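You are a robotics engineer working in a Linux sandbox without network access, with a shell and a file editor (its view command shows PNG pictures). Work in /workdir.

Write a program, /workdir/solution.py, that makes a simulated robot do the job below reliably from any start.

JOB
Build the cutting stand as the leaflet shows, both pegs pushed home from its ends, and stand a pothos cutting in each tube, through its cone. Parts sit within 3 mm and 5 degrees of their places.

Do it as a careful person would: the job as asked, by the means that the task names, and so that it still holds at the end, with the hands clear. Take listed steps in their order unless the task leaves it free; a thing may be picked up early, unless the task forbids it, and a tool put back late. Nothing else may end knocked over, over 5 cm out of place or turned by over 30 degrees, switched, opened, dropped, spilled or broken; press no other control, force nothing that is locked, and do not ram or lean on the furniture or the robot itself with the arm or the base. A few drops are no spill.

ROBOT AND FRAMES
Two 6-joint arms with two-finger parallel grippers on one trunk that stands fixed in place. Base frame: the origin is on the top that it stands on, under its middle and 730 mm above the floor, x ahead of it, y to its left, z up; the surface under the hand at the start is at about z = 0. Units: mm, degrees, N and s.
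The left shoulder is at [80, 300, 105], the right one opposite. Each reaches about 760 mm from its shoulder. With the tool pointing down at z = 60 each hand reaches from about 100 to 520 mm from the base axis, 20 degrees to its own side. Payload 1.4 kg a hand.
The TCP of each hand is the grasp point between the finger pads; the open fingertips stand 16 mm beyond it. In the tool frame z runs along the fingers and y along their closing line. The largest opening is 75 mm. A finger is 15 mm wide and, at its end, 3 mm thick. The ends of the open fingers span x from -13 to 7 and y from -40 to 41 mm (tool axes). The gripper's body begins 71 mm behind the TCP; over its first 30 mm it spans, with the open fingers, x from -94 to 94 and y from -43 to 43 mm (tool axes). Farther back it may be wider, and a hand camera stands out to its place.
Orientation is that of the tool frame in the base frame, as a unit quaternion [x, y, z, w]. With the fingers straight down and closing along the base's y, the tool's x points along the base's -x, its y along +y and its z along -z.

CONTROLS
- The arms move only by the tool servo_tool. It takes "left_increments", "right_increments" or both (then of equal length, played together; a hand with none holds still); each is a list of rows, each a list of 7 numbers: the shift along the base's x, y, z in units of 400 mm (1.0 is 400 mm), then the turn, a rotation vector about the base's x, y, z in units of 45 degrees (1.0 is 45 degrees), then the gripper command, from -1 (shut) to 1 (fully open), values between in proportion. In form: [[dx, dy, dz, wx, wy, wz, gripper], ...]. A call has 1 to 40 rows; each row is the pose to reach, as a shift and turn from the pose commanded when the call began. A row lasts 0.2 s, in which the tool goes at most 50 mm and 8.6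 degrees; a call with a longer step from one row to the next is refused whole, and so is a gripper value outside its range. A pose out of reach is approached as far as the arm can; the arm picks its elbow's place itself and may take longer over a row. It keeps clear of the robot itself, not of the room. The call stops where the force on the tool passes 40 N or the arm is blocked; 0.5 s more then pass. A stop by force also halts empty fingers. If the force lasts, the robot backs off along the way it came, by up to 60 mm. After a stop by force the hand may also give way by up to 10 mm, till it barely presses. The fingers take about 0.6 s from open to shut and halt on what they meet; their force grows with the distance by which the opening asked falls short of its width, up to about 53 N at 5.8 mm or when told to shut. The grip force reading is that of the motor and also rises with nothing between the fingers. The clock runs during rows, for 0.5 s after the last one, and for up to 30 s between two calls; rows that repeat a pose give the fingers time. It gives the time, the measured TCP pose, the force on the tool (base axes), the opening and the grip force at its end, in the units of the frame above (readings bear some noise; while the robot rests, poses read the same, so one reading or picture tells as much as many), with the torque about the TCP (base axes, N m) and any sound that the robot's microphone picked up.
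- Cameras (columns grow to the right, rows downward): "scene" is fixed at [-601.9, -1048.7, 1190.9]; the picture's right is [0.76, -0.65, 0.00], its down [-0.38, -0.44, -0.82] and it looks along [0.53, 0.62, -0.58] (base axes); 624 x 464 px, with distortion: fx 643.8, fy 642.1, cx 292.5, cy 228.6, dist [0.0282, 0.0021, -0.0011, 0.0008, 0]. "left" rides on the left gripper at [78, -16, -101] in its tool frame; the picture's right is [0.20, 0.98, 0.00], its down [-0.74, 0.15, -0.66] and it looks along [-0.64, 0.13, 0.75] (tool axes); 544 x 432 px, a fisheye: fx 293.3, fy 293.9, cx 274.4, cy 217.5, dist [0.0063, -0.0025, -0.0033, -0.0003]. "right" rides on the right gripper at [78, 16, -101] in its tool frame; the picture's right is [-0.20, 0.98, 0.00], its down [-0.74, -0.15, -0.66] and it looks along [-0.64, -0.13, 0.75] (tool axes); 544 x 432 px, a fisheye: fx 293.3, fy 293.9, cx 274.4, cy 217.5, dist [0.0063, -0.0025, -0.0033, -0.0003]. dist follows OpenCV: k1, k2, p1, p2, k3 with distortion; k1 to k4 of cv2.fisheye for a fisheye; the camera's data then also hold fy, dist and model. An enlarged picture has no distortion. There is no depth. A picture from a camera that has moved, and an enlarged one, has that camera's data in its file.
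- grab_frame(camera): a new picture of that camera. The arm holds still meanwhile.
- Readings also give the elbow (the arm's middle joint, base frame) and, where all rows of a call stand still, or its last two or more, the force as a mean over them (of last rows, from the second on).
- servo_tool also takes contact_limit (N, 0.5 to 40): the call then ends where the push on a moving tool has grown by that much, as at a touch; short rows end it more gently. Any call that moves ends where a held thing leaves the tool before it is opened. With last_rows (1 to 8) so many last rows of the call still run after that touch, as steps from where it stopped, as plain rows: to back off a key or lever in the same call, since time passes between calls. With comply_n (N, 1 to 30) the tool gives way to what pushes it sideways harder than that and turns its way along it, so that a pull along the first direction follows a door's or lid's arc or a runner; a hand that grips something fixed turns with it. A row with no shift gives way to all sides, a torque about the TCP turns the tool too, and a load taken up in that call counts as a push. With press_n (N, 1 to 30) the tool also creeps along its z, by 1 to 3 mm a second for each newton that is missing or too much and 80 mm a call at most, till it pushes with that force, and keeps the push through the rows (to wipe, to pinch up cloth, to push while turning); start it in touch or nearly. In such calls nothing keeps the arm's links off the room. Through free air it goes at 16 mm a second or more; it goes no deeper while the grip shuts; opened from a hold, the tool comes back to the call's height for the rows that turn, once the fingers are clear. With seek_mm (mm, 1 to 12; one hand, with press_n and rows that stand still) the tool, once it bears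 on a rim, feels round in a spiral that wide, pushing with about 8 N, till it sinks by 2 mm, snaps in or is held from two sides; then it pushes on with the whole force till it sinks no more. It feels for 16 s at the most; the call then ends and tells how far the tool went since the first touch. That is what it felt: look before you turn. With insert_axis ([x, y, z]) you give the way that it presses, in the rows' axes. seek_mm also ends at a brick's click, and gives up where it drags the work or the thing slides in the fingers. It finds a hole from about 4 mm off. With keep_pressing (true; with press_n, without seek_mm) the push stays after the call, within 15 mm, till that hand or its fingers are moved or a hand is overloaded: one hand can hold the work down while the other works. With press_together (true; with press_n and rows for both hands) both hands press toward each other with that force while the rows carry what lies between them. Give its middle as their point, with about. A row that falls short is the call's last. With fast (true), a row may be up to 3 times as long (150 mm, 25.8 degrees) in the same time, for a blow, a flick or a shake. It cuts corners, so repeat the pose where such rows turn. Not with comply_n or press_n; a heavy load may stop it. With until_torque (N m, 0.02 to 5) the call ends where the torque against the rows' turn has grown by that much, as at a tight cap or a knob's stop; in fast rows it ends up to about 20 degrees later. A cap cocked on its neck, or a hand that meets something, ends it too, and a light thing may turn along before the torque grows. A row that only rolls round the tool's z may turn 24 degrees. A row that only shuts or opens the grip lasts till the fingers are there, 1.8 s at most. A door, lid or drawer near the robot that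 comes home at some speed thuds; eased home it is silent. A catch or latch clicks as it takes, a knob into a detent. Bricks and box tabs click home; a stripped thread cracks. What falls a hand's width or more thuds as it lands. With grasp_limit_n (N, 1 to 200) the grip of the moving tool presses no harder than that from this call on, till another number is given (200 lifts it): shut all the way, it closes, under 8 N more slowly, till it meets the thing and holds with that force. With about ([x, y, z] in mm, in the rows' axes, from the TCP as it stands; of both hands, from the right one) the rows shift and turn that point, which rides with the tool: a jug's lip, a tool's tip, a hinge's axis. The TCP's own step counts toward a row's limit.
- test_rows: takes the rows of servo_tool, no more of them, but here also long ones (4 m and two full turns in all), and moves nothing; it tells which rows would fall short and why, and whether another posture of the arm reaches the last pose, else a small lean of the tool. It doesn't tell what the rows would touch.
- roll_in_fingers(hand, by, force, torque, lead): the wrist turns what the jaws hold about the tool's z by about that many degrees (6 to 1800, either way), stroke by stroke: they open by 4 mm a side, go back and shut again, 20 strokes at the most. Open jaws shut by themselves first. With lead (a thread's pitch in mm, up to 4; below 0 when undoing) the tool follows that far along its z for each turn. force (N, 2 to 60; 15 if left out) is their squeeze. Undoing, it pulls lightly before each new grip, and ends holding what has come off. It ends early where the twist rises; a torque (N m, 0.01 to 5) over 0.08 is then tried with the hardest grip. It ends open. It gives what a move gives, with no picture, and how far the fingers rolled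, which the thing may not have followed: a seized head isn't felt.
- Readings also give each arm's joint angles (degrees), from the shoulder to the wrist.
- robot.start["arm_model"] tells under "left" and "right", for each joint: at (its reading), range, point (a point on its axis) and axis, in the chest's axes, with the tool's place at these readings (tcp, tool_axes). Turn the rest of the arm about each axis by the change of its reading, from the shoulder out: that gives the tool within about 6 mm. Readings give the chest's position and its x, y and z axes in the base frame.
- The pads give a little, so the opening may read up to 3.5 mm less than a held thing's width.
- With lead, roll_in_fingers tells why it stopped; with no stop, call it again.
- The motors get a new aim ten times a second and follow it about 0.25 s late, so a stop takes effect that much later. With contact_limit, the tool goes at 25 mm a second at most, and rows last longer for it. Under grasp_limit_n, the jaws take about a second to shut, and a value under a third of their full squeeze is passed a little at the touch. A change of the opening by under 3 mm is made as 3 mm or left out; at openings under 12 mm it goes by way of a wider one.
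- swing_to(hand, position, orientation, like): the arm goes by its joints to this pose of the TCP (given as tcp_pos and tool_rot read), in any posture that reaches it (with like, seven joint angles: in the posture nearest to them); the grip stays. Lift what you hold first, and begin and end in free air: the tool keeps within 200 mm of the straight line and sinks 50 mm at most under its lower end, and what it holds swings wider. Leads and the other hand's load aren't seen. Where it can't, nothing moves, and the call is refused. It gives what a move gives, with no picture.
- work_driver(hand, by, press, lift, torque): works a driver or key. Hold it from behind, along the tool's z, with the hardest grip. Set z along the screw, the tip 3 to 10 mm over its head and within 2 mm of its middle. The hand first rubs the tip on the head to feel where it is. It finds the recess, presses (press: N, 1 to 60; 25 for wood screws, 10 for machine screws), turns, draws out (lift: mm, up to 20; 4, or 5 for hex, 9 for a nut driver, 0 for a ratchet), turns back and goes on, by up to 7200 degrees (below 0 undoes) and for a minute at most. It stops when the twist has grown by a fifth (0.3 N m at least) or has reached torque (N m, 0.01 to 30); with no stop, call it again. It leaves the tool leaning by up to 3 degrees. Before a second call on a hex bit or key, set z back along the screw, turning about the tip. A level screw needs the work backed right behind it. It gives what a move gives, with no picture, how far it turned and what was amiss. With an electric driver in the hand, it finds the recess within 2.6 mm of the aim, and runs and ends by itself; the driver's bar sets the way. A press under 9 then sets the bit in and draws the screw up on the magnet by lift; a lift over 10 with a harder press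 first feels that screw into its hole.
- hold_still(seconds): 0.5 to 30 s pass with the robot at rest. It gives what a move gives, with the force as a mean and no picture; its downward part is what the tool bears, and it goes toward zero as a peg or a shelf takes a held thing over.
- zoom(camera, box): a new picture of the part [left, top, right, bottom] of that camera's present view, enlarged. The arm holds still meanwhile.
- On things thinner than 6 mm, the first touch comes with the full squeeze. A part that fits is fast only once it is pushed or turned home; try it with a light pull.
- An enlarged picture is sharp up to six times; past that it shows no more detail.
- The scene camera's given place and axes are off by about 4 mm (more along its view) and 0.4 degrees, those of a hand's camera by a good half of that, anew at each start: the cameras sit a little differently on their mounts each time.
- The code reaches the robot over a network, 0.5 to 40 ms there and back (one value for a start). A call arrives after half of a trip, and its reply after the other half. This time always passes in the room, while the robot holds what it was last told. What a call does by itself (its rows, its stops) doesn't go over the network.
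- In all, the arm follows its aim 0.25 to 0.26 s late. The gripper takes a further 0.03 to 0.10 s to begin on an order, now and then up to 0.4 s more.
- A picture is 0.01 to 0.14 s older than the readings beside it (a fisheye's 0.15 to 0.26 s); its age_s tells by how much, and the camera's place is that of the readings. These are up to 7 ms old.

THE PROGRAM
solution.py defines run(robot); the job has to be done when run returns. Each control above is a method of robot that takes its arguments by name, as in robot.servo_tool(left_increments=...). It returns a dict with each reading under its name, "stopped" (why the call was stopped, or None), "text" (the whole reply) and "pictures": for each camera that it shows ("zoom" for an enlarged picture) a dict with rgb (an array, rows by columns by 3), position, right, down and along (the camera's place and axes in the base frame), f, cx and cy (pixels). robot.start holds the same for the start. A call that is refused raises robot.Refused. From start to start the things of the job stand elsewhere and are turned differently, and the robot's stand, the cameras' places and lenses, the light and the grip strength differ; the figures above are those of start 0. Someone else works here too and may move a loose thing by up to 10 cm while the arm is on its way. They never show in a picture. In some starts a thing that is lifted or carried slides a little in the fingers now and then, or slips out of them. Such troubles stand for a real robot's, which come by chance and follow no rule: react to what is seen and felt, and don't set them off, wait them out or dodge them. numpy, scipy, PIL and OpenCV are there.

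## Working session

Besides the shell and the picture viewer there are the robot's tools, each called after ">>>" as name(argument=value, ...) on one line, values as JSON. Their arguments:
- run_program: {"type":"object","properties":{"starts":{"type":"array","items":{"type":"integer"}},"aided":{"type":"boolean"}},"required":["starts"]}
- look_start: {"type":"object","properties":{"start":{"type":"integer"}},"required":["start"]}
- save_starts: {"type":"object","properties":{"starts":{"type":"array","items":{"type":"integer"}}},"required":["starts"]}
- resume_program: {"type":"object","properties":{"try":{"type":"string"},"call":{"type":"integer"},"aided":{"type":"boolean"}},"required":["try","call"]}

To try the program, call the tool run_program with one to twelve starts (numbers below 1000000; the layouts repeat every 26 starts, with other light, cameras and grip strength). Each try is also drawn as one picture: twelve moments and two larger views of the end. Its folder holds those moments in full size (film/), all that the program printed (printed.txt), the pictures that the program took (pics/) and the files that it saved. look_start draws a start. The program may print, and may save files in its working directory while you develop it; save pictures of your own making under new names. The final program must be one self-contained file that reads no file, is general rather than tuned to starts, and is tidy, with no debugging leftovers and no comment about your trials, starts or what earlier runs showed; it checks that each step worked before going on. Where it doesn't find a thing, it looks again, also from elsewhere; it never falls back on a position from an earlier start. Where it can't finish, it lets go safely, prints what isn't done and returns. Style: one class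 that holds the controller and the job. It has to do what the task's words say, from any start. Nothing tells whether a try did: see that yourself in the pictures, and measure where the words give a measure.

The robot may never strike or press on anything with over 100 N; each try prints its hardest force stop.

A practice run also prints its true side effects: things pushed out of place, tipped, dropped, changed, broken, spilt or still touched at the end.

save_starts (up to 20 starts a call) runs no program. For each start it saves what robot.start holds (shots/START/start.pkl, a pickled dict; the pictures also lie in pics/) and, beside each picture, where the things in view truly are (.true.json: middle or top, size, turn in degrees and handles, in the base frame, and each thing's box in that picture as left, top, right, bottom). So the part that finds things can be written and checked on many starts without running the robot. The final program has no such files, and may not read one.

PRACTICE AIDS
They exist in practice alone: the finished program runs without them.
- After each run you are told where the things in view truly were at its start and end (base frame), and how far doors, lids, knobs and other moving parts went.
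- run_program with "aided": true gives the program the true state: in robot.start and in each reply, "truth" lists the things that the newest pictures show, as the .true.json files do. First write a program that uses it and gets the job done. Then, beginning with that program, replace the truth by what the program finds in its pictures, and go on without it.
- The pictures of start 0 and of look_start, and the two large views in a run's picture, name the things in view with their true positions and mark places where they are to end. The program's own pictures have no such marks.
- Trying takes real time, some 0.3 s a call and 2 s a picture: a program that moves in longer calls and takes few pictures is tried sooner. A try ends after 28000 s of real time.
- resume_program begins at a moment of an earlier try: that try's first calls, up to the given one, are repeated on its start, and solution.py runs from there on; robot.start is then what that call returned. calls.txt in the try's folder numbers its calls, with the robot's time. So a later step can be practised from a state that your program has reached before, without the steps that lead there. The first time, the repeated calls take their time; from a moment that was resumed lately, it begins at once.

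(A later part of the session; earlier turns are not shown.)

```bash
cd /workdir; sed -n 1310,1750p core.py; cat dev.py dev_b.py mk.sh
```

```text
        self.unknown = self.unknown[1:]
        self.room = POLE + moved(WALL, shift(x=max(705, corners(self.solids(self.things))[:, 0].max())))

    # ------------------------------------------------------------ planning

    def access(self, hand, thing, part, T, turns, usable, rise, hosts, ignored=()):
        """For each grip: what it costs to hold the thing at T, or so turned, and to raise it; and how the open hand comes and goes."""
        grip, turned = grid(np.flatnonzero(usable), np.arange(len(turns))).T
        poses = T @ turns[turned] @ part.grips[grip]
        others = self.obstacles(hand, [thing, *hosts, *ignored], parked(OTHER[hand]))
        fingers = hand_balls(hand, part.opening)

        def cost_at(poses):
            _, first, back = np.unique(poses.reshape(-1, 16).round(1) + 0, axis=0, return_index=True, return_inverse=True)
            a = self.solve(hand, poses[first])
            slack, cost = self.slack(hand, a), np.full(len(a), np.inf)
            i = np.flatnonzero((slack > 2.5) & (apply(poses[first], fingers[:, :3])[..., 2].min(1) > 1))
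            i = i[self.clearance(hand, a[i], self.solids(hosts), part.opening, far=3) > 1]
            gap = self.clearance(hand, a[i], others, part.opening, floor=-20, far=20)
            cost[i] = np.where(gap > 3, 12 / np.maximum(gap, 1) + 8 / slack[i] + 0.01 * abs(a[i, 4]), np.inf)
            return cost[back.ravel()]

        def clear_of_thing(local):
            points = apply(local, fingers[:, :3]).reshape(-1, 3)
            gaps = np.min([distance(s, points) for s in SHAPES[thing.kind].solids], 0)
            return (gaps.reshape(len(local), -1) - fingers[:, 3]).min(1) > 1

        cost = np.zeros(len(poses))
        for height in np.linspace(0, rise, int(rise / 45) + 2):
            i = np.flatnonzero(np.isfinite(cost))
            cost[i] = np.maximum(cost[i], cost_at(shift(z=height) @ poses[i])) if len(i) else 0
        ways = unit(np.array([0, 0.5, 1])[:, None, None] * (0, 0, 1) - np.array([1, 0.5, 0])[:, None, None] * poses[:, :3, 2])
        extra = np.tile(np.where(np.isfinite(cost), 0, np.inf), (3, 1))
        for way, trouble in zip(ways, extra):
            for back in (0, HOVER / 3, HOVER * 2 / 3, HOVER):
                i = np.flatnonzero(np.isfinite(trouble))
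                if len(i):
                    away = shift(*(back * way[i]).T) @ poses[i]
                    trouble[i] += np.where(clear_of_thing(inverse(T @ turns[turned[i]]) @ away), cost_at(away) / 6 if back else 0, np.inf)
        cost += extra.min(0) + thing.mishaps * self.rng.uniform(0, 1, len(cost))
        out = Record(cost=np.full(len(usable), np.inf), turn=np.zeros((len(usable), 4, 4)), way=np.zeros((len(usable), 3)))
        order = np.argsort(-cost)
        out.cost[grip[order]], out.turn[grip[order]] = cost[order], turns[turned[order]]
        out.way[grip[order]] = ways[extra.argmin(0)[order], order]
        return out

    def usable(self, part, *ways):
        """For each hand, the grips that serve any of these ways; without ways, all."""
        return {hand: np.any([np.isfinite(w[hand].cost) for w in ways] or [np.ones(len(part.grips))], 0) for hand in SIDE}

    def ways_to_take(self, thing, part, T, usable, ignored=()):
        hosts = [] if T is not thing.T or not thing.host else self.stand() if thing.host is self.board else [thing.host]
        return {hand: self.access(hand, thing, part, T, part.symmetry, usable[hand], part.lift, hosts, ignored) for hand in SIDE}

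    def ways_to_seat(self, thing, part, seat, usable, ignored=()):
        turns = ANY_YAW if thing.kind == 'cutting' else part.symmetry
        way = ENTRIES[thing.kind]
        T = self.before_seat(thing.kind, seat, way.last)
        return {hand: self.access(hand, thing, part, T, turns, usable[hand], way.depth + 14, self.stand(), ignored) for hand in SIDE}

    def before_seat(self, kind, seat, gap, aside=np.eye(4)):
        """A part's pose on its way into a seat."""
        frame = ENTRIES[kind].frame
        return self.board.T @ seat @ frame @ shift(z=gap) @ aside @ inverse(frame)

    def best_move(self, thing, part, takes, leaves, seat=None, place=None):
        """The best hand and grip for both ends of a move; None if no grip serves both."""
        moves = []
        for hand in SIDE:
            take, leave = takes[hand], leaves[hand]
            cost = part.cost + take.cost + leave.cost
            i = cost.argmin()
            moves.append(Record(cost=cost[i], hand=hand, thing=thing, part=part, grip=part.grips[i], take_turn=take.turn[i],
                                way_in=take.way[i], leave_turn=leave.turn[i], way_out=leave.way[i], seat=seat, place=place))
        move = min(moves, key=lambda m: m.cost)
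        return move if np.isfinite(move.cost) else None

    def free_places(self, thing, count, apart=0):
        """Poses in which a thing could lie or stand on the bare table, the roomiest first, at least so far apart from the board."""
        n = 1500
        poses = flat(*self.rng.uniform((150, -660, 0), (580, 660, 360), (n, 3)).T) @ resting(thing.kind, thing.T)
        body = balls(SHAPES[thing.kind].solids, 14)
        points = apply(poses, body[:, :3]).reshape(-1, 3)
        feet = [s for arm in self.arms.values() for s in moved([drum(0, 100, 75)], arm.foot)]
        solids = self.room + feet + self.solids([t for t in self.things if t is not thing])
        solids += moved(SHAPES['board'].solids, self.board.T, apart)
        room = (np.min([distance(s, points) for s in solids], 0).reshape(n, -1) - body[:, 3]).min(1)
        far = norm(poses[:, :2, 3] - (330, 0 if not apart else thing.T[1, 3]))
        order = np.argsort(far / 8 - np.minimum(room, 60) + self.rng.uniform(0, 25, n))
        return poses[order[room[order] > 15][:count]]

    def plan(self, thing, seat, ignored=(), relay=True):
        """The next move on a thing's way to its seat: there, or to a place from which a hand can take it there."""
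        part = PARTS[thing.kind]
        takes = self.ways_to_take(thing, part, thing.T, self.usable(part), ignored)
        move = self.best_move(thing, part, takes, self.ways_to_seat(thing, part, seat, self.usable(part, takes), ignored), seat=seat)
        if move or not relay or not any(map(np.any, self.usable(part, takes).values())):
            return move
        leaves, moves = self.ways_to_seat(thing, part, seat, self.usable(part), ignored), []
        for T in self.free_places(thing, 40) if any(map(np.any, self.usable(part, leaves).values())) else ():
            halts = self.ways_to_take(thing, part, T, self.usable(part, takes, leaves), ignored)
            first, second = self.best_move(thing, part, takes, halts, place=T), self.best_move(thing, part, halts, leaves)
            if first and second:
                first.cost += second.cost
                moves.append(first)
            if len(moves) == 3:
                break
        return min(moves, key=lambda m: m.cost, default=None)

    def plan_aside(self, thing):
        """A move that takes a thing to a roomy place away from the board."""
        for part in [PARTS[thing.kind]] + SPARE_GRIPS.get(thing.kind, []):
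            takes, moves = self.ways_to_take(thing, part, thing.T, self.usable(part)), []
            for T in self.free_places(thing, 40, 50) if any(map(np.any, self.usable(part, takes).values())) else ():
                moves += filter(None, [self.best_move(thing, part, takes, self.ways_to_take(thing, part, T, self.usable(part, takes)), place=T)])
                if len(moves) == 4:
                    break
            if moves:
                return min(moves, key=lambda m: m.cost)
        return None

    def loose(self, *kinds):
        return [t for t in self.things if t.kind in kinds and t.seat is None]

    def gap(self, thing, solids):
        body = balls(self.solids([thing]), 5)
        return min((distance(s, body[:, :3]) - body[:, 3]).min() for s in solids)

    def lying_on(self, thing):
        """The loose cuttings that a thing would carry along if it were lifted."""
        swept = [s for z in range(10, 130, 6) for s in moved(self.solids([thing]), shift(z=z))]
        return [t for t in self.loose('cutting') if t is not thing and self.gap(t, swept) < 2]

    def options(self, kind, seats):
        """Moves that bring a step forward, the most direct first; None for each that cannot be made."""
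        things = sorted(self.loose(kind), key=lambda t: t.T[1, 3])
        seats = sorted(seats, key=lambda seat: (self.board.T @ seat)[1, 3])
        pairs = [(things[i], seats[j]) for i, j in sorted(np.ndindex(len(things), len(seats)),
                                                          key=lambda p: (things[p[0]].mishaps, abs(p[0] - p[1])))]
        for cutting in self.lying_on(self.board):
            yield self.measured(cutting) and self.plan_aside(cutting)
        for relay in (False, True):
            for thing, seat in pairs:
                yield not self.lying_on(thing) and self.measured(thing) and self.plan(thing, seat, relay=relay)
        for thing, seat in pairs:
            for cutting in self.lying_on(thing):
                yield self.measured(cutting) and (self.plan(cutting, seat) if kind == 'cutting' else self.plan_aside(cutting))
        for thing, seat in pairs:
            near = self.solids([thing]) + moved(SHAPES[kind].solids, self.board.T @ seat)
            others = [t for t in self.loose('peg', 'tube', 'cone', 'cutting') if t is not thing and self.gap(t, near) < 110]
            others.sort(key=lambda t: self.gap(t, near))
            for ignored in [[t] for t in others] + [others] * (len(others) > 1):
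                if self.plan(thing, seat, ignored):
                    yield from (self.measured(t) and self.plan_aside(t) for t in ignored)
        for thing in things:
            yield self.measured(thing) and self.plan_aside(thing)

    # ------------------------------------------------------------ checking by eye

    def measured(self, thing):
        """Measures a lying cutting from close by and from several sides, unless that has been done."""
        if thing.kind == 'cutting' and not thing.views:
            points = apply(thing.T, CUTTING_OUTLINE)
            hand = 'left' if points[:, 1].mean() > 0 else 'right'
            views = self.close_views(hand, points, 4, self.blockers(thing))
            T, score = fit_lying_cutting(views, self.greens(views, thing), thing.T, 5, self.rng)
            if score > 0.65:
                thing.T, thing.views = T, views
            else:
                self.find_lost(thing)
        return thing.kind != 'cutting' or bool(thing.views)

    def find_again(self, hand, thing, doubt=7):
        """Looks at a thing from where the hand is and notes where exactly it stands."""
        view = self.look(hand, corners(self.solids([thing])), 18)
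        if thing.kind == 'cutting':
            views = thing.views + [view, view]
            T, _ = fit_lying_cutting(views, self.greens(views, thing), thing.T, 1.5, self.rng)
            seen = greenness([view], self.greens([view], thing), T[None])[0] > 0.45
        else:
            found = locate([view], SHAPES[thing.kind], thing.T, doubt, LOOSE if thing.host else STANDING, self.blockers(thing))
            T, seen = found.T, found.share > 0.45 and found.count > 25
        if seen:
            self.put(thing, T)
        return seen

    def find_lost(self, thing):
        """Searches for a thing that is not where it was: first round that place, then all over the table."""
        thing = thing.host or thing
        group = [t for t in self.things if t is thing or t.host is thing]
        body = corners(self.solids(group))
        for reach, rounds in ((130, (5, 6)), (2000, (25, 15))):
            region = np.maximum(body[:, :2].min(0) - reach, TABLE[0]) // CELL * CELL, np.minimum(body[:, :2].max(0) + reach, TABLE[1])
            height = body[:, 2].max() if reach < 200 else 110
            self.unknown.append(box((*np.mean(region, 0), height / 2), (*(region[1] - region[0]), height)))
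            self.things = [t for t in self.things if t not in group]
            views, poses = [], []
            for count in rounds:
                views += self.scan(region, count, views)
                poses = poses or self.sightings(thing.kind, views, region, 1)
                if poses:
                    break
            self.things += group
            self.unknown.pop()
            if poses:
                self.put(thing, poses[0])
                thing.views = None
                return
        raise RuntimeError(f'the {thing.kind} cannot be found')

    def stand(self):
        return [self.board] + [t for t in self.things if t.seat is not None and t.kind != 'cutting']

    def find_stand(self, hand, seat, doubt=5):
        """Looks at the stand round a seat and notes where exactly it stands."""
        stand, held = self.stand(), [arm.held for arm in self.arms.values() if arm.held]
        form = joined([(SHAPES[t.kind], inverse(self.board.T) @ t.T) for t in stand if t.kind != 'tube'])
        points = grid(np.clip(seat[0, 3] + np.array([-110, 110]), -200, 200), (-48, 48), (24, corners(form.solids)[:, 2].max()))
        view = self.look(hand, apply(self.board.T, points))
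        found = locate([view], form, self.board.T, doubt, STANDING, self.blockers(*stand) + moved(self.solids(held), np.eye(4), 2))
        if found.share > 0.5 and found.count > 60:
            self.put(self.board, found.T)
            return True
        return False

    def check_grip(self, hand, doubt=4):
        """Looks at what the hand holds and notes how it sits between the fingers."""
        arm, tool = self.arms[hand], self.tool(hand)
        thing = arm.held
        view = self.look(hand, corners(self.solids([thing])), 12)
        if thing.kind == 'cutting':
            pivot = axes(np.cross(tool[:3, 1], thing.T[:3, 2]), tool[:3, 1], thing.T[:3, 2], tool[:3, 3])
            T, score = fit_cutting([view], self.greens([view], thing), thing.T, pivot, np.array([2, 0.5, 4, 1, 5, 12]), self.rng)
            grip, seen = inverse(tool) @ T, score > 0.45
        else:
            found = locate_held(view, SHAPES[thing.kind], tool, arm.grip, doubt, self.blockers(thing))
            grip, seen = found.T, found.share > 0.45 and found.count > 25
        if seen:
            arm.grip, thing.T = grip, tool @ grip
        return seen

    # ------------------------------------------------------------ handling

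    def holds(self, move):
        return -4.5 < self.arms[move.hand].opening - move.part.width < 2.5

    def approach(self, move):
        """Brings the open hand round a thing; False if the thing is not there."""
        hand, thing = move.hand, move.thing

        def grasp(back=0):
            return shift(*(back * move.way_in)) @ thing.T @ move.take_turn @ move.grip

        self.park(OTHER[hand])
        self.set_fingers(hand, move.part.opening)
        if not self.go(hand, self.reach(hand, grasp(HOVER))):
< truncated lines 257-285 >
... 1)))
        self.arms[hand].held = None
        self.set_fingers(hand, opening)
        self.glide(hand, shift(*(HOVER * way)) @ self.tool(hand))

    def set_down(self, move):
        hand, arm = move.hand, self.arms[move.hand]

        def tool_at(height):
            return shift(z=height) @ move.place @ move.leave_turn @ inverse(arm.grip)

        if not self.go(hand, self.reach(hand, tool_at(move.part.lift))):
            return False
        self.check_grip(hand)
        self.glide(hand, tool_at(12))
        self.settle(hand, tool_at(12), 2)
        self.glide(hand, tool_at(0 if move.thing.kind == 'cutting' else -2), 15)
        move.thing.T = move.place @ move.leave_turn
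        self.let_go(hand, move.part.opening, move.way_out)
        return True

    def aim_at_seat(self, move, gap, x=0.0, y=0.0, tilt=0.0, push_x=0.0, push_y=0.0, push=0.0):
        """The postures for the held part so far short of its seat, so far aside and tilted, and so pushed; x and y run away from the wrist."""
        hand, kind, way = move.hand, move.thing.kind, ENTRIES[move.thing.kind]
        to_tool, frame = move.leave_turn @ inverse(self.arms[hand].grip), (self.board.T @ move.seat @ way.frame)[:3, :3]
        sx, sy = np.where((inverse(way.frame) @ move.leave_turn @ move.grip)[:2, 2] < 0, -1, 1)
        aside = shift(sx * x, sy * y) @ turn('y', sx * way.tilt[0] * tilt) @ turn('x', -sy * way.tilt[1] * tilt)
        force = np.stack(np.broadcast_arrays(sx * push_x, sy * push_y, -push), -1) @ frame.T
        return self.pressing(hand, self.before_seat(kind, move.seat, gap, aside) @ to_tool, apply(inverse(to_tool), way.foot).mean(0), force)

    def left_to_go(self, move):
        """How far the held part is short of its seat."""
        way, seated = ENTRIES[move.thing.kind], self.board.T @ move.seat
        off = apply(inverse(seated) @ move.thing.T @ inverse(move.leave_turn), way.foot) - way.foot
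        return (off @ way.frame[:3, 2]).max()

    def feel_in(self, move, error=(0, 0)):
        """Sets the held part on the rim of its seat and slides it to where it drops in."""
        hand, way = move.hand, ENTRIES[move.thing.kind]
        (x, y), rim = np.array(error) - way.offset, way.depth
        foot = apply(self.arms[hand].grip @ inverse(move.leave_turn), way.foot)
        self.settle(hand, self.tool(hand, self.aim_at_seat(move, rim + 10, x, y, 1)), 1.2, foot)
        path = [(rim + 10, x, y, 1, 0, 0, 0), (rim - 1, x, y, 1, 0, 0, 0)]
        if way.offset[0]:
            path += [(rim - 1, x, y, 1, 0, 0, way.push), (rim - 1, 2, y, 1, 2, 0, way.push), (rim - 2, 0, y, 1, -0.8, 0, way.push)]
        if way.offset[1]:
            path += [(rim - 2, 0, y, 1, 0, 0, way.push), (rim - 3, 0, 2, 1, 0, 1.5, way.push)]
        path += [(rim - 6, 0, 0, 0.3, 0, 0, way.push / 2)]
        self.follow(hand, self.aim_at_seat(move, *np.transpose(path)), 28)
        self.wiggle(hand, self.aim_at_seat(move, rim - 7, push=way.push / 2))
        return self.left_to_go(move) < rim - 4

    def push_in(self, move):
        """Works a part that has found its seat in all the way, with more force where it sticks."""
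        hand, way = move.hand, ENTRIES[move.thing.kind]
        gaps = np.linspace(way.depth - 7, way.last, int(np.ceil((way.depth - 7 - way.last) / 20)) + 1)
        for start, goal in zip(gaps, gaps[1:]):
            self.wiggle(hand, self.aim_at_seat(move, np.linspace(start, goal, len(GENTLE))))
            for push in way.push * np.array([1, 2]):
                if self.left_to_go(move) > goal + (4 if goal > way.last else 1.5) or (goal == 0 and push == way.push):
                    self.wiggle(hand, self.aim_at_seat(move, max(goal, self.left_to_go(move) - 3), push=push))
            if move.thing.kind == 'rail':
                self.check_grip(hand)
            if self.left_to_go(move) > goal + (6 if goal != 0 else 3):
                return False
        return True

    def sight_seat(self, move):
        """Measures the held part and the stand, from beside the seat where the part would hide it."""
        hand, kind = move.hand, move.thing.kind
        above = shift(z=14 * (kind in ('rail', 'peg'))) @ self.tool(hand, self.aim_at_seat(move, ENTRIES[kind].depth + 12))
        for aside in (-130, 130, -100) if kind == 'rail' else (0, -40, 40):
            lookout = shift(*aside * self.board.T[:3, 1]) @ above
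            if self.slack(hand, self.solve(hand, lookout)) > 1 and self.go(hand, self.solve(hand, lookout)):
                self.settle(hand, lookout, tries=1)
                if self.check_grip(hand, 6) and self.find_stand(hand, move.seat):
                    return self.glide(hand, above, 70) if aside else None
        raise RuntimeError(f'the seat of the {kind} cannot be seen')

    def insert(self, move):
        hand, kind = move.hand, move.thing.kind
        hover = ENTRIES[kind].depth + 12
        for attempt in range(6):
            self.sight_seat(move)
            self.follow(hand, self.aim_at_seat(move, np.array([hover])), 40)
            if self.feel_in(move, self.rng.normal(size=2) * min(attempt / 2, 1.2)) and self.push_in(move):
                return
            self.follow(hand, self.aim_at_seat(move, np.linspace(self.left_to_go(move), hover, 6)), 25)
        raise RuntimeError(f'the {kind} does not go into its seat')

    def mount(self, move):
        hand, thing = move.hand, move.thing
        self.insert(move)
        last = self.left_to_go(move) if thing.kind == 'peg' else 0
        thing.T = self.before_seat(thing.kind, move.seat, last) @ move.leave_turn
        self.let_go(hand, move.part.opening, move.way_out)
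        self.settle(hand, self.tool(hand), tries=1)
        thing.host = self.board
        self.find_stand(hand, move.seat)
        if thing.kind != 'cutting':
            self.find_again(hand, thing, 4)
        thing.seat, thing.T = move.seat, self.before_seat(thing.kind, move.seat, last) @ move.leave_turn
        if thing.kind == 'peg':
            self.squeeze_home(thing)
        return True

    def squeeze_home(self, peg):
        home = self.board.T @ peg.seat
        ways = {hand: self.access(hand, peg, SQUEEZE, home, SQUEEZE.symmetry, self.usable(SQUEEZE)[hand], 10, self.stand()) for hand in SIDE}
        move = self.best_move(peg, SQUEEZE, ways, ways)
        if not move:
            raise RuntimeError('no hand can squeeze the peg home')
        hand = move.hand

        def grasp(back=0):
            return shift(*np.multiply.outer(move.way_in, back)) @ self.board.T @ peg.seat @ move.grip

        self.park(OTHER[hand])
        self.set_fingers(hand, SQUEEZE.opening)
        self.go(hand, self.reach(hand, grasp(HOVER)))
        self.settle(hand, grasp(HOVER), tries=1)
        self.find_stand(hand, peg.seat)
        self.glide(hand, grasp(8))
        self.settle(hand, grasp(8), 1.0)
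        self.wiggle(hand, self.reach(hand, grasp(np.linspace(8, 0, len(GENTLE)))))
        self.set_fingers(hand, 0, grasp_limit_n=200)
        self.set_fingers(hand, 0)
        self.let_go(hand, SQUEEZE.opening, move.way_in)
        peg.T = self.board.T @ peg.seat
        self.settle(hand, self.tool(hand), tries=1)
        self.find_stand(hand, peg.seat)
        self.find_again(hand, peg)
        peg.T = self.board.T @ peg.seat

    # ------------------------------------------------------------ the job

    def free_seats(self, kind, seats):
        return [seat for seat in seats if not any(t.kind == kind and np.array_equal(t.seat, seat) for t in self.things)]

    def step(self, kind, seats):
        for _ in range(6 * len(seats) + 10):
            if not self.free_seats(kind, seats):
                return
            move = next(filter(None, self.options(kind, self.free_seats(kind, seats))), None)
            if not move:
                raise RuntimeError(f'no {kind} can be brought to its seat')
            if not (self.take(move) and (self.set_down(move) if move.seat is None else self.mount(move))):
                move.thing.mishaps += 1
        raise RuntimeError(f'the {kind} would not go into its seat')

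    def build(self):
        for kind, seats in STEPS:
            self.step(kind, seats)
        for hand in SIDE:
            self.park(hand)

import pickle, time, glob, re, traceback
np.set_printoptions(precision=1, suppress=True, linewidth=200)
LOG = open('log.txt', 'w', buffering=1); T0 = time.time()
START = int(re.search(r'start(\d+)', os.getcwd()).group(1)) if 'start' in os.getcwd() else -1
def log(*a): print(f'[{R.n} {time.time()-T0:.0f}s]', *a, file=LOG)
class Spy:
    def __init__(s, r): s.r, s.n, s.start, s.Refused, s.t = r, 0, r.start, r.Refused, r.start['time_s']
    def __getattr__(s, k):
        def f(**kw):
            rep = getattr(s.r, k)(**kw); s.n += 1; s.t = rep.get('time_s', s.t)
            if rep.get('stopped') or 'press_n' in kw or 'sound' in rep: log('REPLY', k, 'tcp', rep.get('left_tcp_pos'), rep.get('right_tcp_pos'), {a: v for a, v in kw.items() if 'incr' not in a}, rep.get('stopped'), [l for l in rep['text'].split('\n') if not re.match(r'(left|right|chest|time_s)', l)])
            return rep
        return f
def checkpoint(b, tag):
    b.take_reply(b.robot.hold_still(seconds=0.5))
    pickle.dump((R.n, {k: v for k, v in b.__dict__.items() if k != 'robot'}), open(f'/workdir/state/{START}_{R.t:.1f}.pkl', 'wb'))
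    log('CHECKPOINT', tag, 'call', R.n, f'{START}_{R.t:.1f}')
def fmt(T): return f'({T[0,3]:.1f},{T[1,3]:.1f},{T[2,3]:.1f} yaw {yaw_of(T):.1f} tilt {np.degrees(np.arccos(min(1,T[2,2]))):.1f})'
PIC = [0]
def save(view, items, tag):
    im = np.ascontiguousarray((view.image // 64).astype(np.uint8))
    for form, T, bl in items:
        if form is SHAPES['cutting']: cv2.polylines(im, [pixels(view, apply(inverse(view.C) @ T, CUTTING_OUTLINE)).astype(np.int32)], False, (255, 0, 0), 1); continue
        for p in visible_edges(view, form, T, bl, 7)[1]: cv2.circle(im, (int(p[0]*16+.5), int(p[1]*16+.5)), 12, (255, 0, 0), -1, cv2.LINE_AA, 4)
    u = view.C[2, :2]; im = np.ascontiguousarray(np.rot90(im, int(np.round(np.arctan2(u[0], -u[1]) / np.pi * 2)) % 4))
    PIC[0] += 1; cv2.putText(im, f'{PIC[0]} c{R.n} {tag}', (4, 20), 0, .7, (255, 255, 0), 2)
    cv2.imwrite(f'v{PIC[0]:03d}_{tag.split()[0]}.jpg', im[..., ::-1])
_locate = locate
def locate(views, form, T, doubt, spread, blockers=(), *a, **k):
    r = _locate(views, form, T, doubt, spread, blockers, *a, **k)
    name = next((k for k, v in SHAPES.items() if v is form), 'stand')
    if len(views) < 6: save(views[0], [(form, r.T, blockers)], f'{name} {r.share:.2f}')
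    log('locate', name, len(views), f'pic {PIC[0]} share {r.share:.2f} n {r.count}', 'moved', untwist(inverse(T) @ r.T), fmt(r.T))
    return r
_held = locate_held
def locate_held(view, form, tool, grip, doubt, blockers):
    r = _held(view, form, tool, grip, doubt, blockers); save(view, [(form, tool @ r.T, blockers)], f'held {r.share:.2f}')
    log('held', f'pic {PIC[0]} share {r.share:.2f} n {r.count}', 'slid', untwist(r.T @ inverse(grip)))
    return r
def wrap(name, show):
    f = getattr(Builder, name)
    def g(self, *a, **k):
        r = f(self, *a, **k); m = show(self, r, *a, **k)
        if m is not None: log(name, m)
        return r
    setattr(Builder, name, g)
wrap('settle', lambda b, r, h, T, tolerance=.7, points=((0, 0, 0),), **k: f'{r} {(apply(b.tool(h), points) - apply(T, points)).ravel()} rot {untwist(b.tool(h) @ inverse(T))[3:]}')
LAST = [None]
def once(m):
    if m != LAST[0]: LAST[0] = m; return m
wrap('left_to_go', lambda b, r, m: once(f'{r:.1f} {untwist(inverse(b.board.T @ m.seat) @ m.thing.T @ inverse(m.leave_turn))} F {b.reply[m.hand + "_contact_force"]} w {b.arms[m.hand].opening}'))
for name in ('take', 'set_down', 'mount'): wrap(name, lambda b, r, m: f'=== {m.thing.kind}{m.thing.serial} {r}')
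wrap('find_lost', lambda b, r, t, *a: f'=== {t.kind}{t.serial} {fmt(t.T)}')
_take = Builder.take
def take(self, m): checkpoint(self, f'take {m.thing.kind}{m.thing.serial} ' + desc(self, m)); return _take(self, m)
Builder.take = take
_fc = fit_cutting
def fit_cutting(views, maps, T, pivot, spread, rng, lying=False):
    r = _fc(views, maps, T, pivot, spread, rng, lying)
    if len(views) < 8:
        for v in views[-1:] if len(views) != 4 else views: save(v, [(SHAPES['cutting'], r[0], [])], f'cutting {r[1]:.2f}')
        log('fit_cutting', len(views), f'pic {PIC[0]} score {r[1]:.2f}', untwist(inverse(pivot) @ r[0] @ inverse(T) @ pivot), fmt(r[0]))
    return r
wrap('set_fingers', lambda b, r, h, o, **k: f'{h} {o} -> {b.arms[h].opening} force {b.reply[h + "_finger_force"]}')
wrap('go', lambda b, r, h, a: None if r else f'FAILED {h} {a}')
def desc(b, m):
    if m is None: return 'NONE'
    G = m.grip; T = m.thing.T @ m.take_turn @ G
    return f"{fmt(m.thing.T)} {m.hand} cost {m.cost:.1f} {'seat' if m.seat is not None else 'RELAY ' + fmt(m.place)} tcp {G[:3,3].round()} lean {np.degrees(np.arccos(-G[2,2])):.0f} a {b.solve(m.hand,T).round()} in {m.way_in.round(1)} out {m.way_out.round(1)}"
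for name in ('plan', 'plan_aside'): wrap(name, lambda b, r, t, *a, **k: None if r else f'{t.kind}{t.serial} {fmt(t.T)} NONE')
def chart(b, views):
    c = overhead(views, 8, TABLE, [])
    im = np.clip(np.exp(c[..., :1] + c[..., 1:2] * np.array([.5, 0, -.5]) + c[..., 2:3] * np.array([-.3, .7, -.3])) * 1.6, 0, 255).astype(np.uint8)
    for t in b.things:
        for s in moved(SHAPES[t.kind].solids, t.T):
            cv2.polylines(im, [cv2.convexHull(((corners([s])[:, :2] - TABLE[0]) / CELL)[:, ::-1].astype(np.int32))], True, (255, 0, 0), 1)
    cv2.imwrite('map.png', im[::-1, ::-1, ::-1])
def begin(robot):
    global R
    R = Spy(robot)
    if robot.start['time_s'] < 1: return Builder(R)
    else:
        b = Builder.__new__(Builder); b.robot = R
        f = min(glob.glob(f'/workdir/state/{START}_*.pkl'), key=lambda f: abs(float(f[:-4].split('_')[-1]) - R.t))
        R.n, d = pickle.load(open(f, 'rb')); b.__dict__.update(d); log('resumed', f, R.t)
        for t in b.things:
            if t.seat is not None:
                s = min(dict(STEPS)[t.kind], key=lambda s: abs(s - t.seat).sum()); t.T = shift(z=s[2, 3] - t.seat[2, 3]) @ t.T; t.seat = s
    return b
def do_survey(b):
    if b.board: return
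    V = []; sc = b.scan
    def scan(*a): v = sc(*a); V.extend(v); log('scan', len(v), [k for k in INVENTORY if b.missing(k)]); return v
    b.scan = scan; b.survey(); del b.scan
    chart(b, V)
    for t in b.things: log(t.serial, t.kind, fmt(t.T))
    log('missing', [k for k in INVENTORY if b.missing(k)], 'cpu', time.process_time())
    checkpoint(b, 'survey')
def run(robot):
    b = begin(robot)
    try:
        do_survey(b)
        b.build()
        log('DONE')
    except Exception: log(traceback.format_exc()); print('crash', traceback.format_exc().splitlines()[-1])
#!/bin/bash
cd /workdir; { echo "import os; os.environ['OMP_NUM_THREADS']=os.environ['OPENBLAS_NUM_THREADS']='1'"; cat core.py "$@"; } > solution.py; python3 -m py_compile solution.py
```

```bash
cd /workdir; sed -n 1560,1600p core.py; ls state | wc -l; ls state | head -100 | tr '\n' ' '; ls runs | tr '\n' ' '; cat tmp/pl.py; cat sheet.py; df -h /workdir | tail -1; nproc; free -g
```

```text
        def grasp(back=0):
            return shift(*(back * move.way_in)) @ thing.T @ move.take_turn @ move.grip

        self.park(OTHER[hand])
        self.set_fingers(hand, move.part.opening)
        if not self.go(hand, self.reach(hand, grasp(HOVER))):
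            return False
        self.settle(hand, grasp(HOVER), tries=1)
        if not self.find_again(hand, thing):
            self.find_lost(thing)
            return False
        self.glide(hand, grasp(22))
        self.settle(hand, grasp(22), 1.2, tries=3)
        self.glide(hand, grasp(), 25)
        self.settle(hand, grasp(), 1.0, tries=2)
        return True

    def take(self, move):
        hand, thing, part = move.hand, move.thing, move.part
        arm = self.arms[hand]
        if not self.approach(move):
            return False
        self.set_fingers(hand, part.closed, grasp_limit_n=part.force)
        if self.holds(move):
            off = untwist(inverse(self.tool(hand)) @ thing.T @ move.take_turn @ move.grip) * (1, 0, 1, 0, 1, 0)
            arm.held, arm.grip, thing.host, thing.views = thing, twist(off) @ inverse(move.grip), None, None
            self.glide(hand, shift(z=part.lift) @ self.tool(hand))
            if self.holds(move) and (self.check_grip(hand) or thing.kind != 'cutting'):
                return True
        self.let_go(hand, part.opening, move.way_in)
        self.find_lost(thing)
        return False

    def let_go(self, hand, opening, way):
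        self.command(hand, np.tile(self.arms[hand].read, (2, 1)))
        self.arms[hand].held = None
        self.set_fingers(hand, opening)
        self.glide(hand, shift(*(HOVER * way)) @ self.tool(hand))

    def set_down(self, move):
        hand, arm = move.hand, self.arms[move.hand]
113
10_335.9.pkl 10_337.1.pkl 10_412.9.pkl 10_494.6.pkl 13_404.8.pkl 13_406.0.pkl 13_407.8.pkl 13_409.0.pkl 13_472.7.pkl 13_479.9.pkl 13_543.9.pkl 13_552.5.pkl 13_657.5.pkl 1_1023.3.pkl 1_1067.4.pkl 1_1111.0.pkl 1_1158.2.pkl 1_1201.9.pkl 1_1247.0.pkl 1_1298.7.pkl 1_1344.4.pkl 1_1393.7.pkl 1_1434.7.pkl 1_1487.1.pkl 1_1530.7.pkl 1_1575.5.pkl 1_1615.8.pkl 1_1666.1.pkl 1_1713.8.pkl 1_327.0.pkl 1_328.2.pkl 1_413.7.pkl 1_501.0.pkl 1_677.0.pkl 1_735.6.pkl 1_844.9.pkl 1_893.2.pkl 1_940.0.pkl 1_980.6.pkl 2_1073.5.pkl 2_1160.4.pkl 2_1295.1.pkl 2_1387.2.pkl 2_333.1.pkl 2_334.3.pkl 2_340.9.pkl 2_342.1.pkl 2_414.9.pkl 2_417.6.pkl 2_487.6.pkl 2_489.8.pkl 2_566.3.pkl 2_689.8.pkl 2_802.2.pkl 2_884.5.pkl 2_983.8.pkl 4_1059.6.pkl 4_1135.8.pkl 4_1324.3.pkl 4_324.4.pkl 4_325.6.pkl 4_327.7.pkl 4_359.4.pkl 4_418.5.pkl 4_432.7.pkl 4_491.2.pkl 4_513.5.pkl 4_764.6.pkl 4_808.1.pkl 4_928.4.pkl 7_1075.4.pkl 7_1173.3.pkl 7_1262.3.pkl 7_1351.3.pkl 7_319.9.pkl 7_322.3.pkl 7_347.9.pkl 7_351.2.pkl 7_433.1.pkl 7_438.9.pkl 7_514.8.pkl 7_519.6.pkl 7_605.8.pkl 7_742.2.pkl 7_859.7.pkl 7_982.5.pkl 8_309.1.pkl 8_342.9.pkl 8_426.4.pkl 8_506.5.pkl 9_1031.5.pkl 9_1211.6.pkl 9_1304.8.pkl 9_1397.8.pkl 9_1509.9.pkl 9_1564.6.pkl 9_1676.2.pkl 9_1741.6.pkl 9_1814.8.pkl 9_323.8.pkl 002_start1 004_start5 005_start9 006_start15 007_start13 007_start23 007_start9 008_start0 008_start3 009_start0 009_start13 009_start16 009_start3 009_start5 009_start6 009_start9 010_start13 010_start9 011_start13 011_start3 011_start9 012_start3 012_start9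 013_start0 013_start13 013_start16 013_start23 013_start3 013_start9 014_start9 015_start9 016_start0 016_start13 016_start16 016_start9 017_start0 017_start9 018_start9 019_start9 020_start9 021_start9 022_start1 022_start13 022_start2 022_start4 022_start7 022_start9 023_start1 023_start10 023_start13 023_start2 023_start4 023_start7 023_start8 023_start9 import time
from ds import *
def state(f):
    b=Builder.__new__(Builder);b.__dict__.update(pickle.load(open(glob.glob(f'/workdir/state/{f}*.pkl')[0],'rb'))[1]);return b
def desc(b,m):
    if m is None: return 'NONE'
    P=PARTS[m.thing.kind];G=m.grip;T=m.thing.T@m.take_turn@G
    return f"{m.hand} cost {m.cost:.1f} {'seat' if m.seat is not None else 'RELAY '+str(m.place[:2,3].round())} tcp {G[:3,3].round()} lean {np.degrees(np.arccos(-G[2,2])):.0f} a {b.solve(m.hand,T).round()} in {m.way_in.round(1)} out {m.way_out.round(1)}"
if __name__=='__main__':
  for f in sys.argv[1:]:
    b=state(f+'_');print('start',f)
    for kind,seats in STEPS:
        for seat in seats:
            t0=time.time();L=[t for t in b.things if t.kind==kind and t.seat is None]
            if not L: continue
            t=L[0];m=b.plan(t,seat);print(kind,t.T[:3,3].round(),desc(b,m),f'{time.time()-t0:.1f}s')
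            t.T=b.board.T@seat;t.seat=seat;t.host=b.board
import sys,glob,cv2,numpy as np
d=sorted(glob.glob(f'/workdir/runs/*{sys.argv[1]}'))[-1];size=int(sys.argv[2]);F=[]
for a in sys.argv[3:]:
    r=[int(x) for x in a.split('-')]
    for n in range(r[0],r[-1]+1): F+=glob.glob(f'{d}/v{n:03d}_*.jpg')
I=[cv2.resize(cv2.imread(f),(size,size),interpolation=cv2.INTER_AREA) for f in F];c=min(len(I),1650//size)
while len(I)%c: I.append(I[0]*0)
cv2.imwrite('/workdir/tmp/o.png',np.vstack([np.hstack(I[i:i+c]) for i in range(0,len(I),c)]))
/dev/vda        252G  3.9G   78G   5% /
2
               total        used        free      shared  buff/cache   available
Mem:               3           0           3           0           0           3
Swap:              0           0           0
```

View /workdir/start0/pics/000_scene.png

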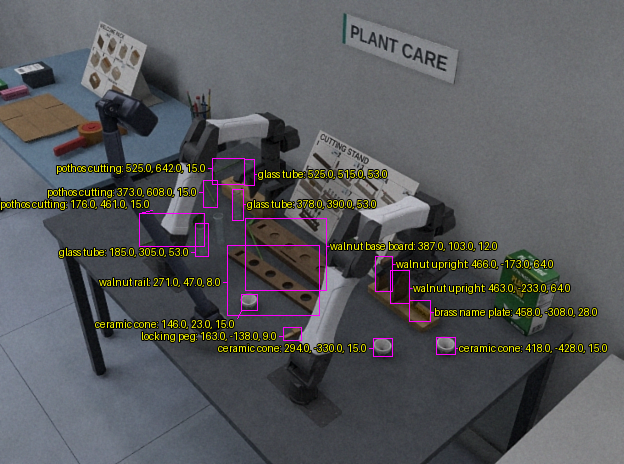

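```bash
cd /workdir; ls runs/023_start2 | grep -v '^v' ; grep -E "CHECKPOINT|===" runs/023_start2/log.txt | cut -c1-230; grep -n "" runs/023_start2/log.txt | tail -75 | cut -c1-170
```

```text
calls.txt
film
film.png
log.txt
map.png
pics
printed.txt
solution.py
[180 351s] CHECKPOINT survey call 180 2_333.1
[181 352s] CHECKPOINT take upright8 (493.9,-391.6,6.7 yaw -90.5 tilt 0.0) right cost 3.2 seat tcp [ 0.  0. 66.] lean 50 a [-15.  10. 119.   3. -11. -10.] in [-0.8  0.   0.6] out [0. 0. 1.] call 181 2_334.3
[194 377s] take === upright8 True
[212 430s] mount === upright8 True
[213 430s] CHECKPOINT take upright7 (494.4,-331.6,6.7 yaw -90.5 tilt 0.0) right cost 3.2 seat tcp [ 0.  0. 66.] lean 50 a [ -5.   8. 122.   2.  -3.  -3.] in [-0.8  0.   0.6] out [-0.8  0.   0.6] call 213 2_414.9
[225 449s] take === upright7 True
[243 510s] mount === upright7 True
[244 511s] CHECKPOINT take rail5 (251.9,-64.2,0.0 yaw -88.6 tilt 0.0) right cost 5.3 seat tcp [-2.  0. 20.] lean 12 a [ 51.  11. 117.  44.  -8. -39.] in [0. 0. 1.] out [ 0.  -0.2  1. ] call 244 2_489.8
[255 529s] take === rail5 True
[277 588s] mount === rail5 True
[278 589s] CHECKPOINT take peg15 (205.0,-432.8,0.2 yaw 144.0 tilt 0.0) right cost 5.0 seat tcp [-14.  -0.  18.] lean 0 a [-41.   2. 128.  51.   1.  -5.] in [0. 0. 1.] out [0. 0. 1.] call 278 2_566.3
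[292 615s] take === peg15 True
[326 694s] mount === peg15 True
[327 695s] CHECKPOINT take peg14 (414.2,402.2,-0.1 yaw 82.5 tilt 0.0) left cost 5.2 seat tcp [-20.   0.  20.] lean 28 a [  7.  20. 106.  47. -27. -74.] in [0. 0. 1.] out [0. 0. 1.] call 327 2_689.8
[339 713s] take === peg14 True
[372 801s] mount === peg14 True
[373 802s] CHECKPOINT take plate9 (493.3,-466.6,11.7 yaw -90.5 tilt 0.0) right cost 4.2 seat tcp [-0. -6. 29.] lean 55 a [-27.  16. 122.  -9. -21. -17.] in [0. 0. 1.] out [-0.5  0.   0.9] call 373 2_802.2
[385 820s] take === plate9 True
[405 881s] mount === plate9 True
[406 884s] CHECKPOINT take tube17 (170.2,-111.8,0.1 yaw 0.0 tilt 0.0) left cost 2.7 seat tcp [-1.  0. 98.] lean 70 a [-75.  -2. 141. -29.   1.  -0.] in [0. 0. 1.] out [-0.5  0.8  0.3] call 406 2_884.5
[419 907s] take === tube17 True
[444 995s] mount === tube17 True
[445 997s] CHECKPOINT take tube16 (477.5,-31.2,0.2 yaw 0.0 tilt 0.1) right cost 3.4 seat tcp [ -2.   0. 102.] lean 30 a [33. 33. 70. 47.  1.  3.] in [-0.4 -0.2  0.9] out [-0.4 -0.2  0.9] call 445 2_983.8
[458 1019s] take === tube16 True
[480 1091s] mount === tube16 True
[481 1093s] CHECKPOINT take tube19 (197.6,173.5,0.2 yaw -0.0 tilt 0.1) right cost 2.6 seat tcp [-1.  0. 98.] lean 60 a [ 73.  13. 116.  -8.  -2.  -0.] in [-0.2 -0.8  0.5] out [0. 0. 1.] call 481 2_1073.5
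[492 1109s] take === tube19 True
[516 1196s] mount === tube19 True
[517 1198s] CHECKPOINT take tube18 (453.2,527.9,-0.2 yaw 0.0 tilt 0.1) left cost 2.5 seat tcp [-1.  0. 98.] lean 60 a [ 30.   5. 125. -10.  -0.   0.] in [-0.4 -0.3  0.9] out [0. 0. 1.] call 517 2_1160.4
[529 1215s] take === tube18 True
[569 1371s] mount === tube18 True
[570 1373s] CHECKPOINT take cone13 (416.4,-454.6,0.1 yaw -0.0 tilt 0.0) right cost 2.5 seat tcp [ 0.  0. 26.] lean 40 a [-25.   8. 127.   6.  -6.  -8.] in [0. 0. 1.] out [-0.6 -0.2  0.8] call 570 2_1295.1
[583 1394s] take === cone13 True
[610 1463s] mount === cone13 True
[611 1465s] CHECKPOINT take cone11 (416.8,-354.9,-0.1 yaw 0.0 tilt 0.0) right cost 2.6 seat tcp [ 0.  0. 26.] lean 30 a [-10.   8. 122.  21.  -5.  -9.] in [-0.3  0.   1. ] out [-0.4 -0.2  0.9] call 611 2_1387.2
[623 1485s] take === cone11 True
330:[585 1401s] settle False [-1.1 -0.7 -1.6] rot [-0.3  0.6  0.1]
331:[586 1402s] held pic 77 share 0.60 n 195 slid [-0.2 -0.   0.   0.4 -0.2 -0.3]
332:[587 1403s] locate stand 1 pic 78 share 0.79 n 459 moved [0.3 1.  0.7 0.2 0.1 0.1] (367.3,-73.9,0.0 yaw -91.0 tilt 0.3)
333:[591 1415s] settle True [ 0.2  0.  -0.7] rot [-0.2  0.1 -0. ]
334:[593 1422s] left_to_go 10.1 [ 0.1  1.6 10.1  0.6  0.3 -0.2] F [-1.1, -0.6, -1.4] w 42.8
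335:[596 1428s] settle True [ 0.7 -0.5 -0.3] rot [-0.  -0.1 -0.1]
336:[597 1429s] held pic 79 share 0.58 n 185 slid [-2.8  0.1  3.4 -0.1 -1.3  0.1]
337:[598 1430s] locate stand 1 pic 80 share 0.81 n 481 moved [ 0.3  0.3  0.2  0.1 -0.  -0.1] (367.6,-74.2,0.2 yaw -91.0 tilt 0.4)
338:[600 1435s] settle True [-0.7  0.2 -0.3] rot [ 0.1  0.2 -0.1]
339:[602 1443s] left_to_go 5.6 [ 0.7 -1.1  5.6 -0.5 -0.4  0.2] F [-0.1, -0.4, -1.1] w 42.8
340:[603 1448s] left_to_go 2.2 [-0.5  1.4  2.2  0.2  0.3 -0.1] F [-0.2, -0.5, -0.9] w 42.8
341:[604 1453s] left_to_go -2.2 [ 0.  -0.9 -2.2 -0.5  0.1 -0.1] F [1.2, 0.1, 0.2] w 42.8
342:[606 1457s] set_fingers right 64 -> 63.8 force 0.0
343:[608 1461s] settle False [1.  0.2 1.8] rot [ 0.3 -0.3  0.1]
344:[609 1462s] locate stand 1 pic 81 share 0.79 n 546 moved [ 0.3  0.3  0.1  0.1  0.1 -0.2] (367.9,-74.5,0.3 yaw -91.2 tilt 0.5)
345:[610 1463s] locate cone 1 pic 82 share 0.64 n 219 moved [ 1.4  0.5 -0.9  0.  -0.1 -0. ] (365.5,-182.8,111.0 yaw 13.6 tilt 0.1)
346:[610 1463s] mount === cone13 True
347:[611 1465s] CHECKPOINT take cone11 (416.8,-354.9,-0.1 yaw 0.0 tilt 0.0) right cost 2.6 seat tcp [ 0.  0. 26.] lean 30 a [-10.   8. 122.  21.  -5.  -9.] in [-0.3  0.  
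348:[612 1466s] set_fingers right 64 -> 63.8 force 0.1
349:[614 1471s] settle False [1.  0.8 1.7] rot [-0.  -0.4 -0.1]
350:[615 1472s] locate cone 1 pic 83 share 0.68 n 260 moved [ 1.   2.5  0.8 -0.  -0.3 -0. ] (417.9,-352.4,0.7 yaw 0.0 tilt 0.3)
351:[617 1475s] settle True [-0.3  0.6  0.9] rot [-0.1 -0.2  0.1]
352:[620 1481s] settle True [-0.1 -0.5  0.4] rot [ 0.1 -0.1 -0. ]
353:[621 1482s] set_fingers right 0 -> 42.0 force 21.9
354:[623 1485s] held pic 84 share 0.51 n 178 slid [ 1.8  0.6 -1.4 -0.3  0.6  0.2]
355:[623 1485s] take === cone11 True
356:[625 1494s] settle False [ 0.  -0.2 -1.6] rot [-0.1  0.2  0. ]
357:[626 1495s] held pic 85 share 0.52 n 186 slid [ 2.2  0.  -2.9  0.7  0.8 -0.4]
358:[627 1497s] locate stand 1 pic 86 share 0.75 n 617 moved [-0.8 -0.9 -0.1 -0.1 -0.1  0.2] (367.1,-73.7,0.3 yaw -90.9 tilt 0.4)
359:[631 1511s] settle True [-0.1 -0.   0. ] rot [ 0.1  0.1 -0.1]
360:[633 1522s] left_to_go 10.5 [-0.4  2.  10.5  0.7  0.1  0.1] F [0.1, 0.7, 2.0] w 42.0
361:[636 1529s] settle True [ 0.8 -0.1  0.8] rot [ 0.  -0.1 -0. ]
362:[637 1530s] held pic 87 share 0.54 n 189 slid [-0.3 -0.2  0.3  0.3 -0.2 -0.2]
363:[638 1532s] locate stand 1 pic 88 share 0.73 n 608 moved [ 0.2 -0.6 -0.1 -0.5 -0.  -0.1] (366.4,-73.8,0.2 yaw -91.0 tilt 0.1)
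364:[640 1538s] settle True [-0.3 -0.5 -0.5] rot [-0.1  0.2 -0.1]
365:[642 1548s] left_to_go 10.3 [-0.5  1.5 10.3  0.6  0.3 -0.2] F [0.2, 0.4, 1.8] w 42.0
366:[645 1558s] settle True [-0.1 -0.   0.2] rot [ 0.  -0.1 -0.1]
367:[646 1559s] held pic 89 share 0.51 n 178 slid [ 0.2 -0.2 -0.2  0.5  0.2 -0.3]
368:[647 1560s] locate stand 1 pic 90 share 0.74 n 625 moved [-0.4  0.5  0.1 -0.1  0.1  0.1] (366.9,-73.4,0.3 yaw -91.0 tilt 0.1)
369:[649 1568s] settle True [-0.1  0.5 -0.8] rot [-0.1  0.   0.2]
370:[651 1580s] left_to_go 10.7 [-0.5  1.6 10.7  0.7  0.2  0.2] F [0.4, 0.9, 2.2] w 42.0
371:[654 1589s] settle True [-0.3  0.2 -0.4] rot [ 0.  -0.1  0.2]
372:[655 1590s] held pic 91 share 0.54 n 190 slid [ 0.2 -0.2 -0.4  0.2 -0.1 -0.2]
373:[656 1591s] locate stand 1 pic 92 share 0.73 n 614 moved [ 0.4 -0.2  0.1 -0.  -0.   0. ] (366.7,-73.9,0.4 yaw -91.0 tilt 0.1)
374:[659 1603s] settle True [-0.1  0.1  0.1] rot [ 0.  -0.   0.3]
375:[661 1612s] left_to_go 10.6 [-0.9  2.3 10.6  0.8  0.3 -0. ] F [0.7, -0.7, -0.5] w 42.0
376:[664 1619s] settle True [-0.  -0.7  0.2] rot [-0.2 -0.  -0. ]
377:[665 1620s] held pic 93 share 0.53 n 187 slid [ 0.3 -0.1 -0.4  0.   0.1 -0. ]
378:[666 1621s] locate stand 1 pic 94 share 0.72 n 597 moved [-0.6 -0.4  0.1 -0.2 -0.   0. ] (366.3,-73.3,0.4 yaw -90.9 tilt 0.3)
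379:[668 1628s] settle True [0.3 0.2 0.6] rot [-0.1  0.1 -0.2]
380:[670 1639s] left_to_go 10.5 [-0.7  2.5 10.5  1.   0.4 -0.1] F [-1.6, -0.2, -0.4] w 42.0
381:[673 1648s] settle False [ 0.7 -0.2 -1.1] rot [-0.1  0.1  0. ]
382:[674 1649s] held pic 95 share 0.52 n 180 slid [-1.1  0.3  1.6 -0.4 -0.3  0.3]
383:[675 1650s] locate stand 1 pic 96 share 0.70 n 579 moved [ 0.9  0.7  0.2 -0.1  0.  -0.2] (366.9,-74.1,0.7 yaw -91.1 tilt 0.4)
384:[678 1661s] settle True [ 0.2 -0.1 -0.3] rot [-0.  -0.1  0. ]
385:[680 1670s] left_to_go 10.0 [ 0.4  1.2 10.   0.5  0.2 -0.2] F [-1.0, 0.6, 0.1] w 42.0
386:[681 1672s] Traceback (most recent call last):
387:  File "solution.py", line 1853, in run
388:    b.build()
389:    ~~~~~~~^^
390:  File "solution.py", line 1747, in build
391:    self.step(kind, seats)
392:    ~~~~~~~~~^^^^^^^^^^^^^
393:  File "solution.py", line 1741, in step
394:    if not (self.take(move) and (self.set_down(move) if move.seat is None else self.mount(move))):
395:                                                                               ~~~~~~~~~~^^^^^^
396:  File "solution.py", line 1793, in g
397:    r = f(self, *a, **k); m = show(self, r, *a, **k)
398:  File "solution.py", line 1687, in mount
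399:    self.insert(move)
400:    ~~~~~~~~~~~^^^^^^
401:  File "solution.py", line 1683, in insert
402:    raise RuntimeError(f'the {kind} does not go into its seat')
403:RuntimeError: the cone does not go into its seat
404:
```

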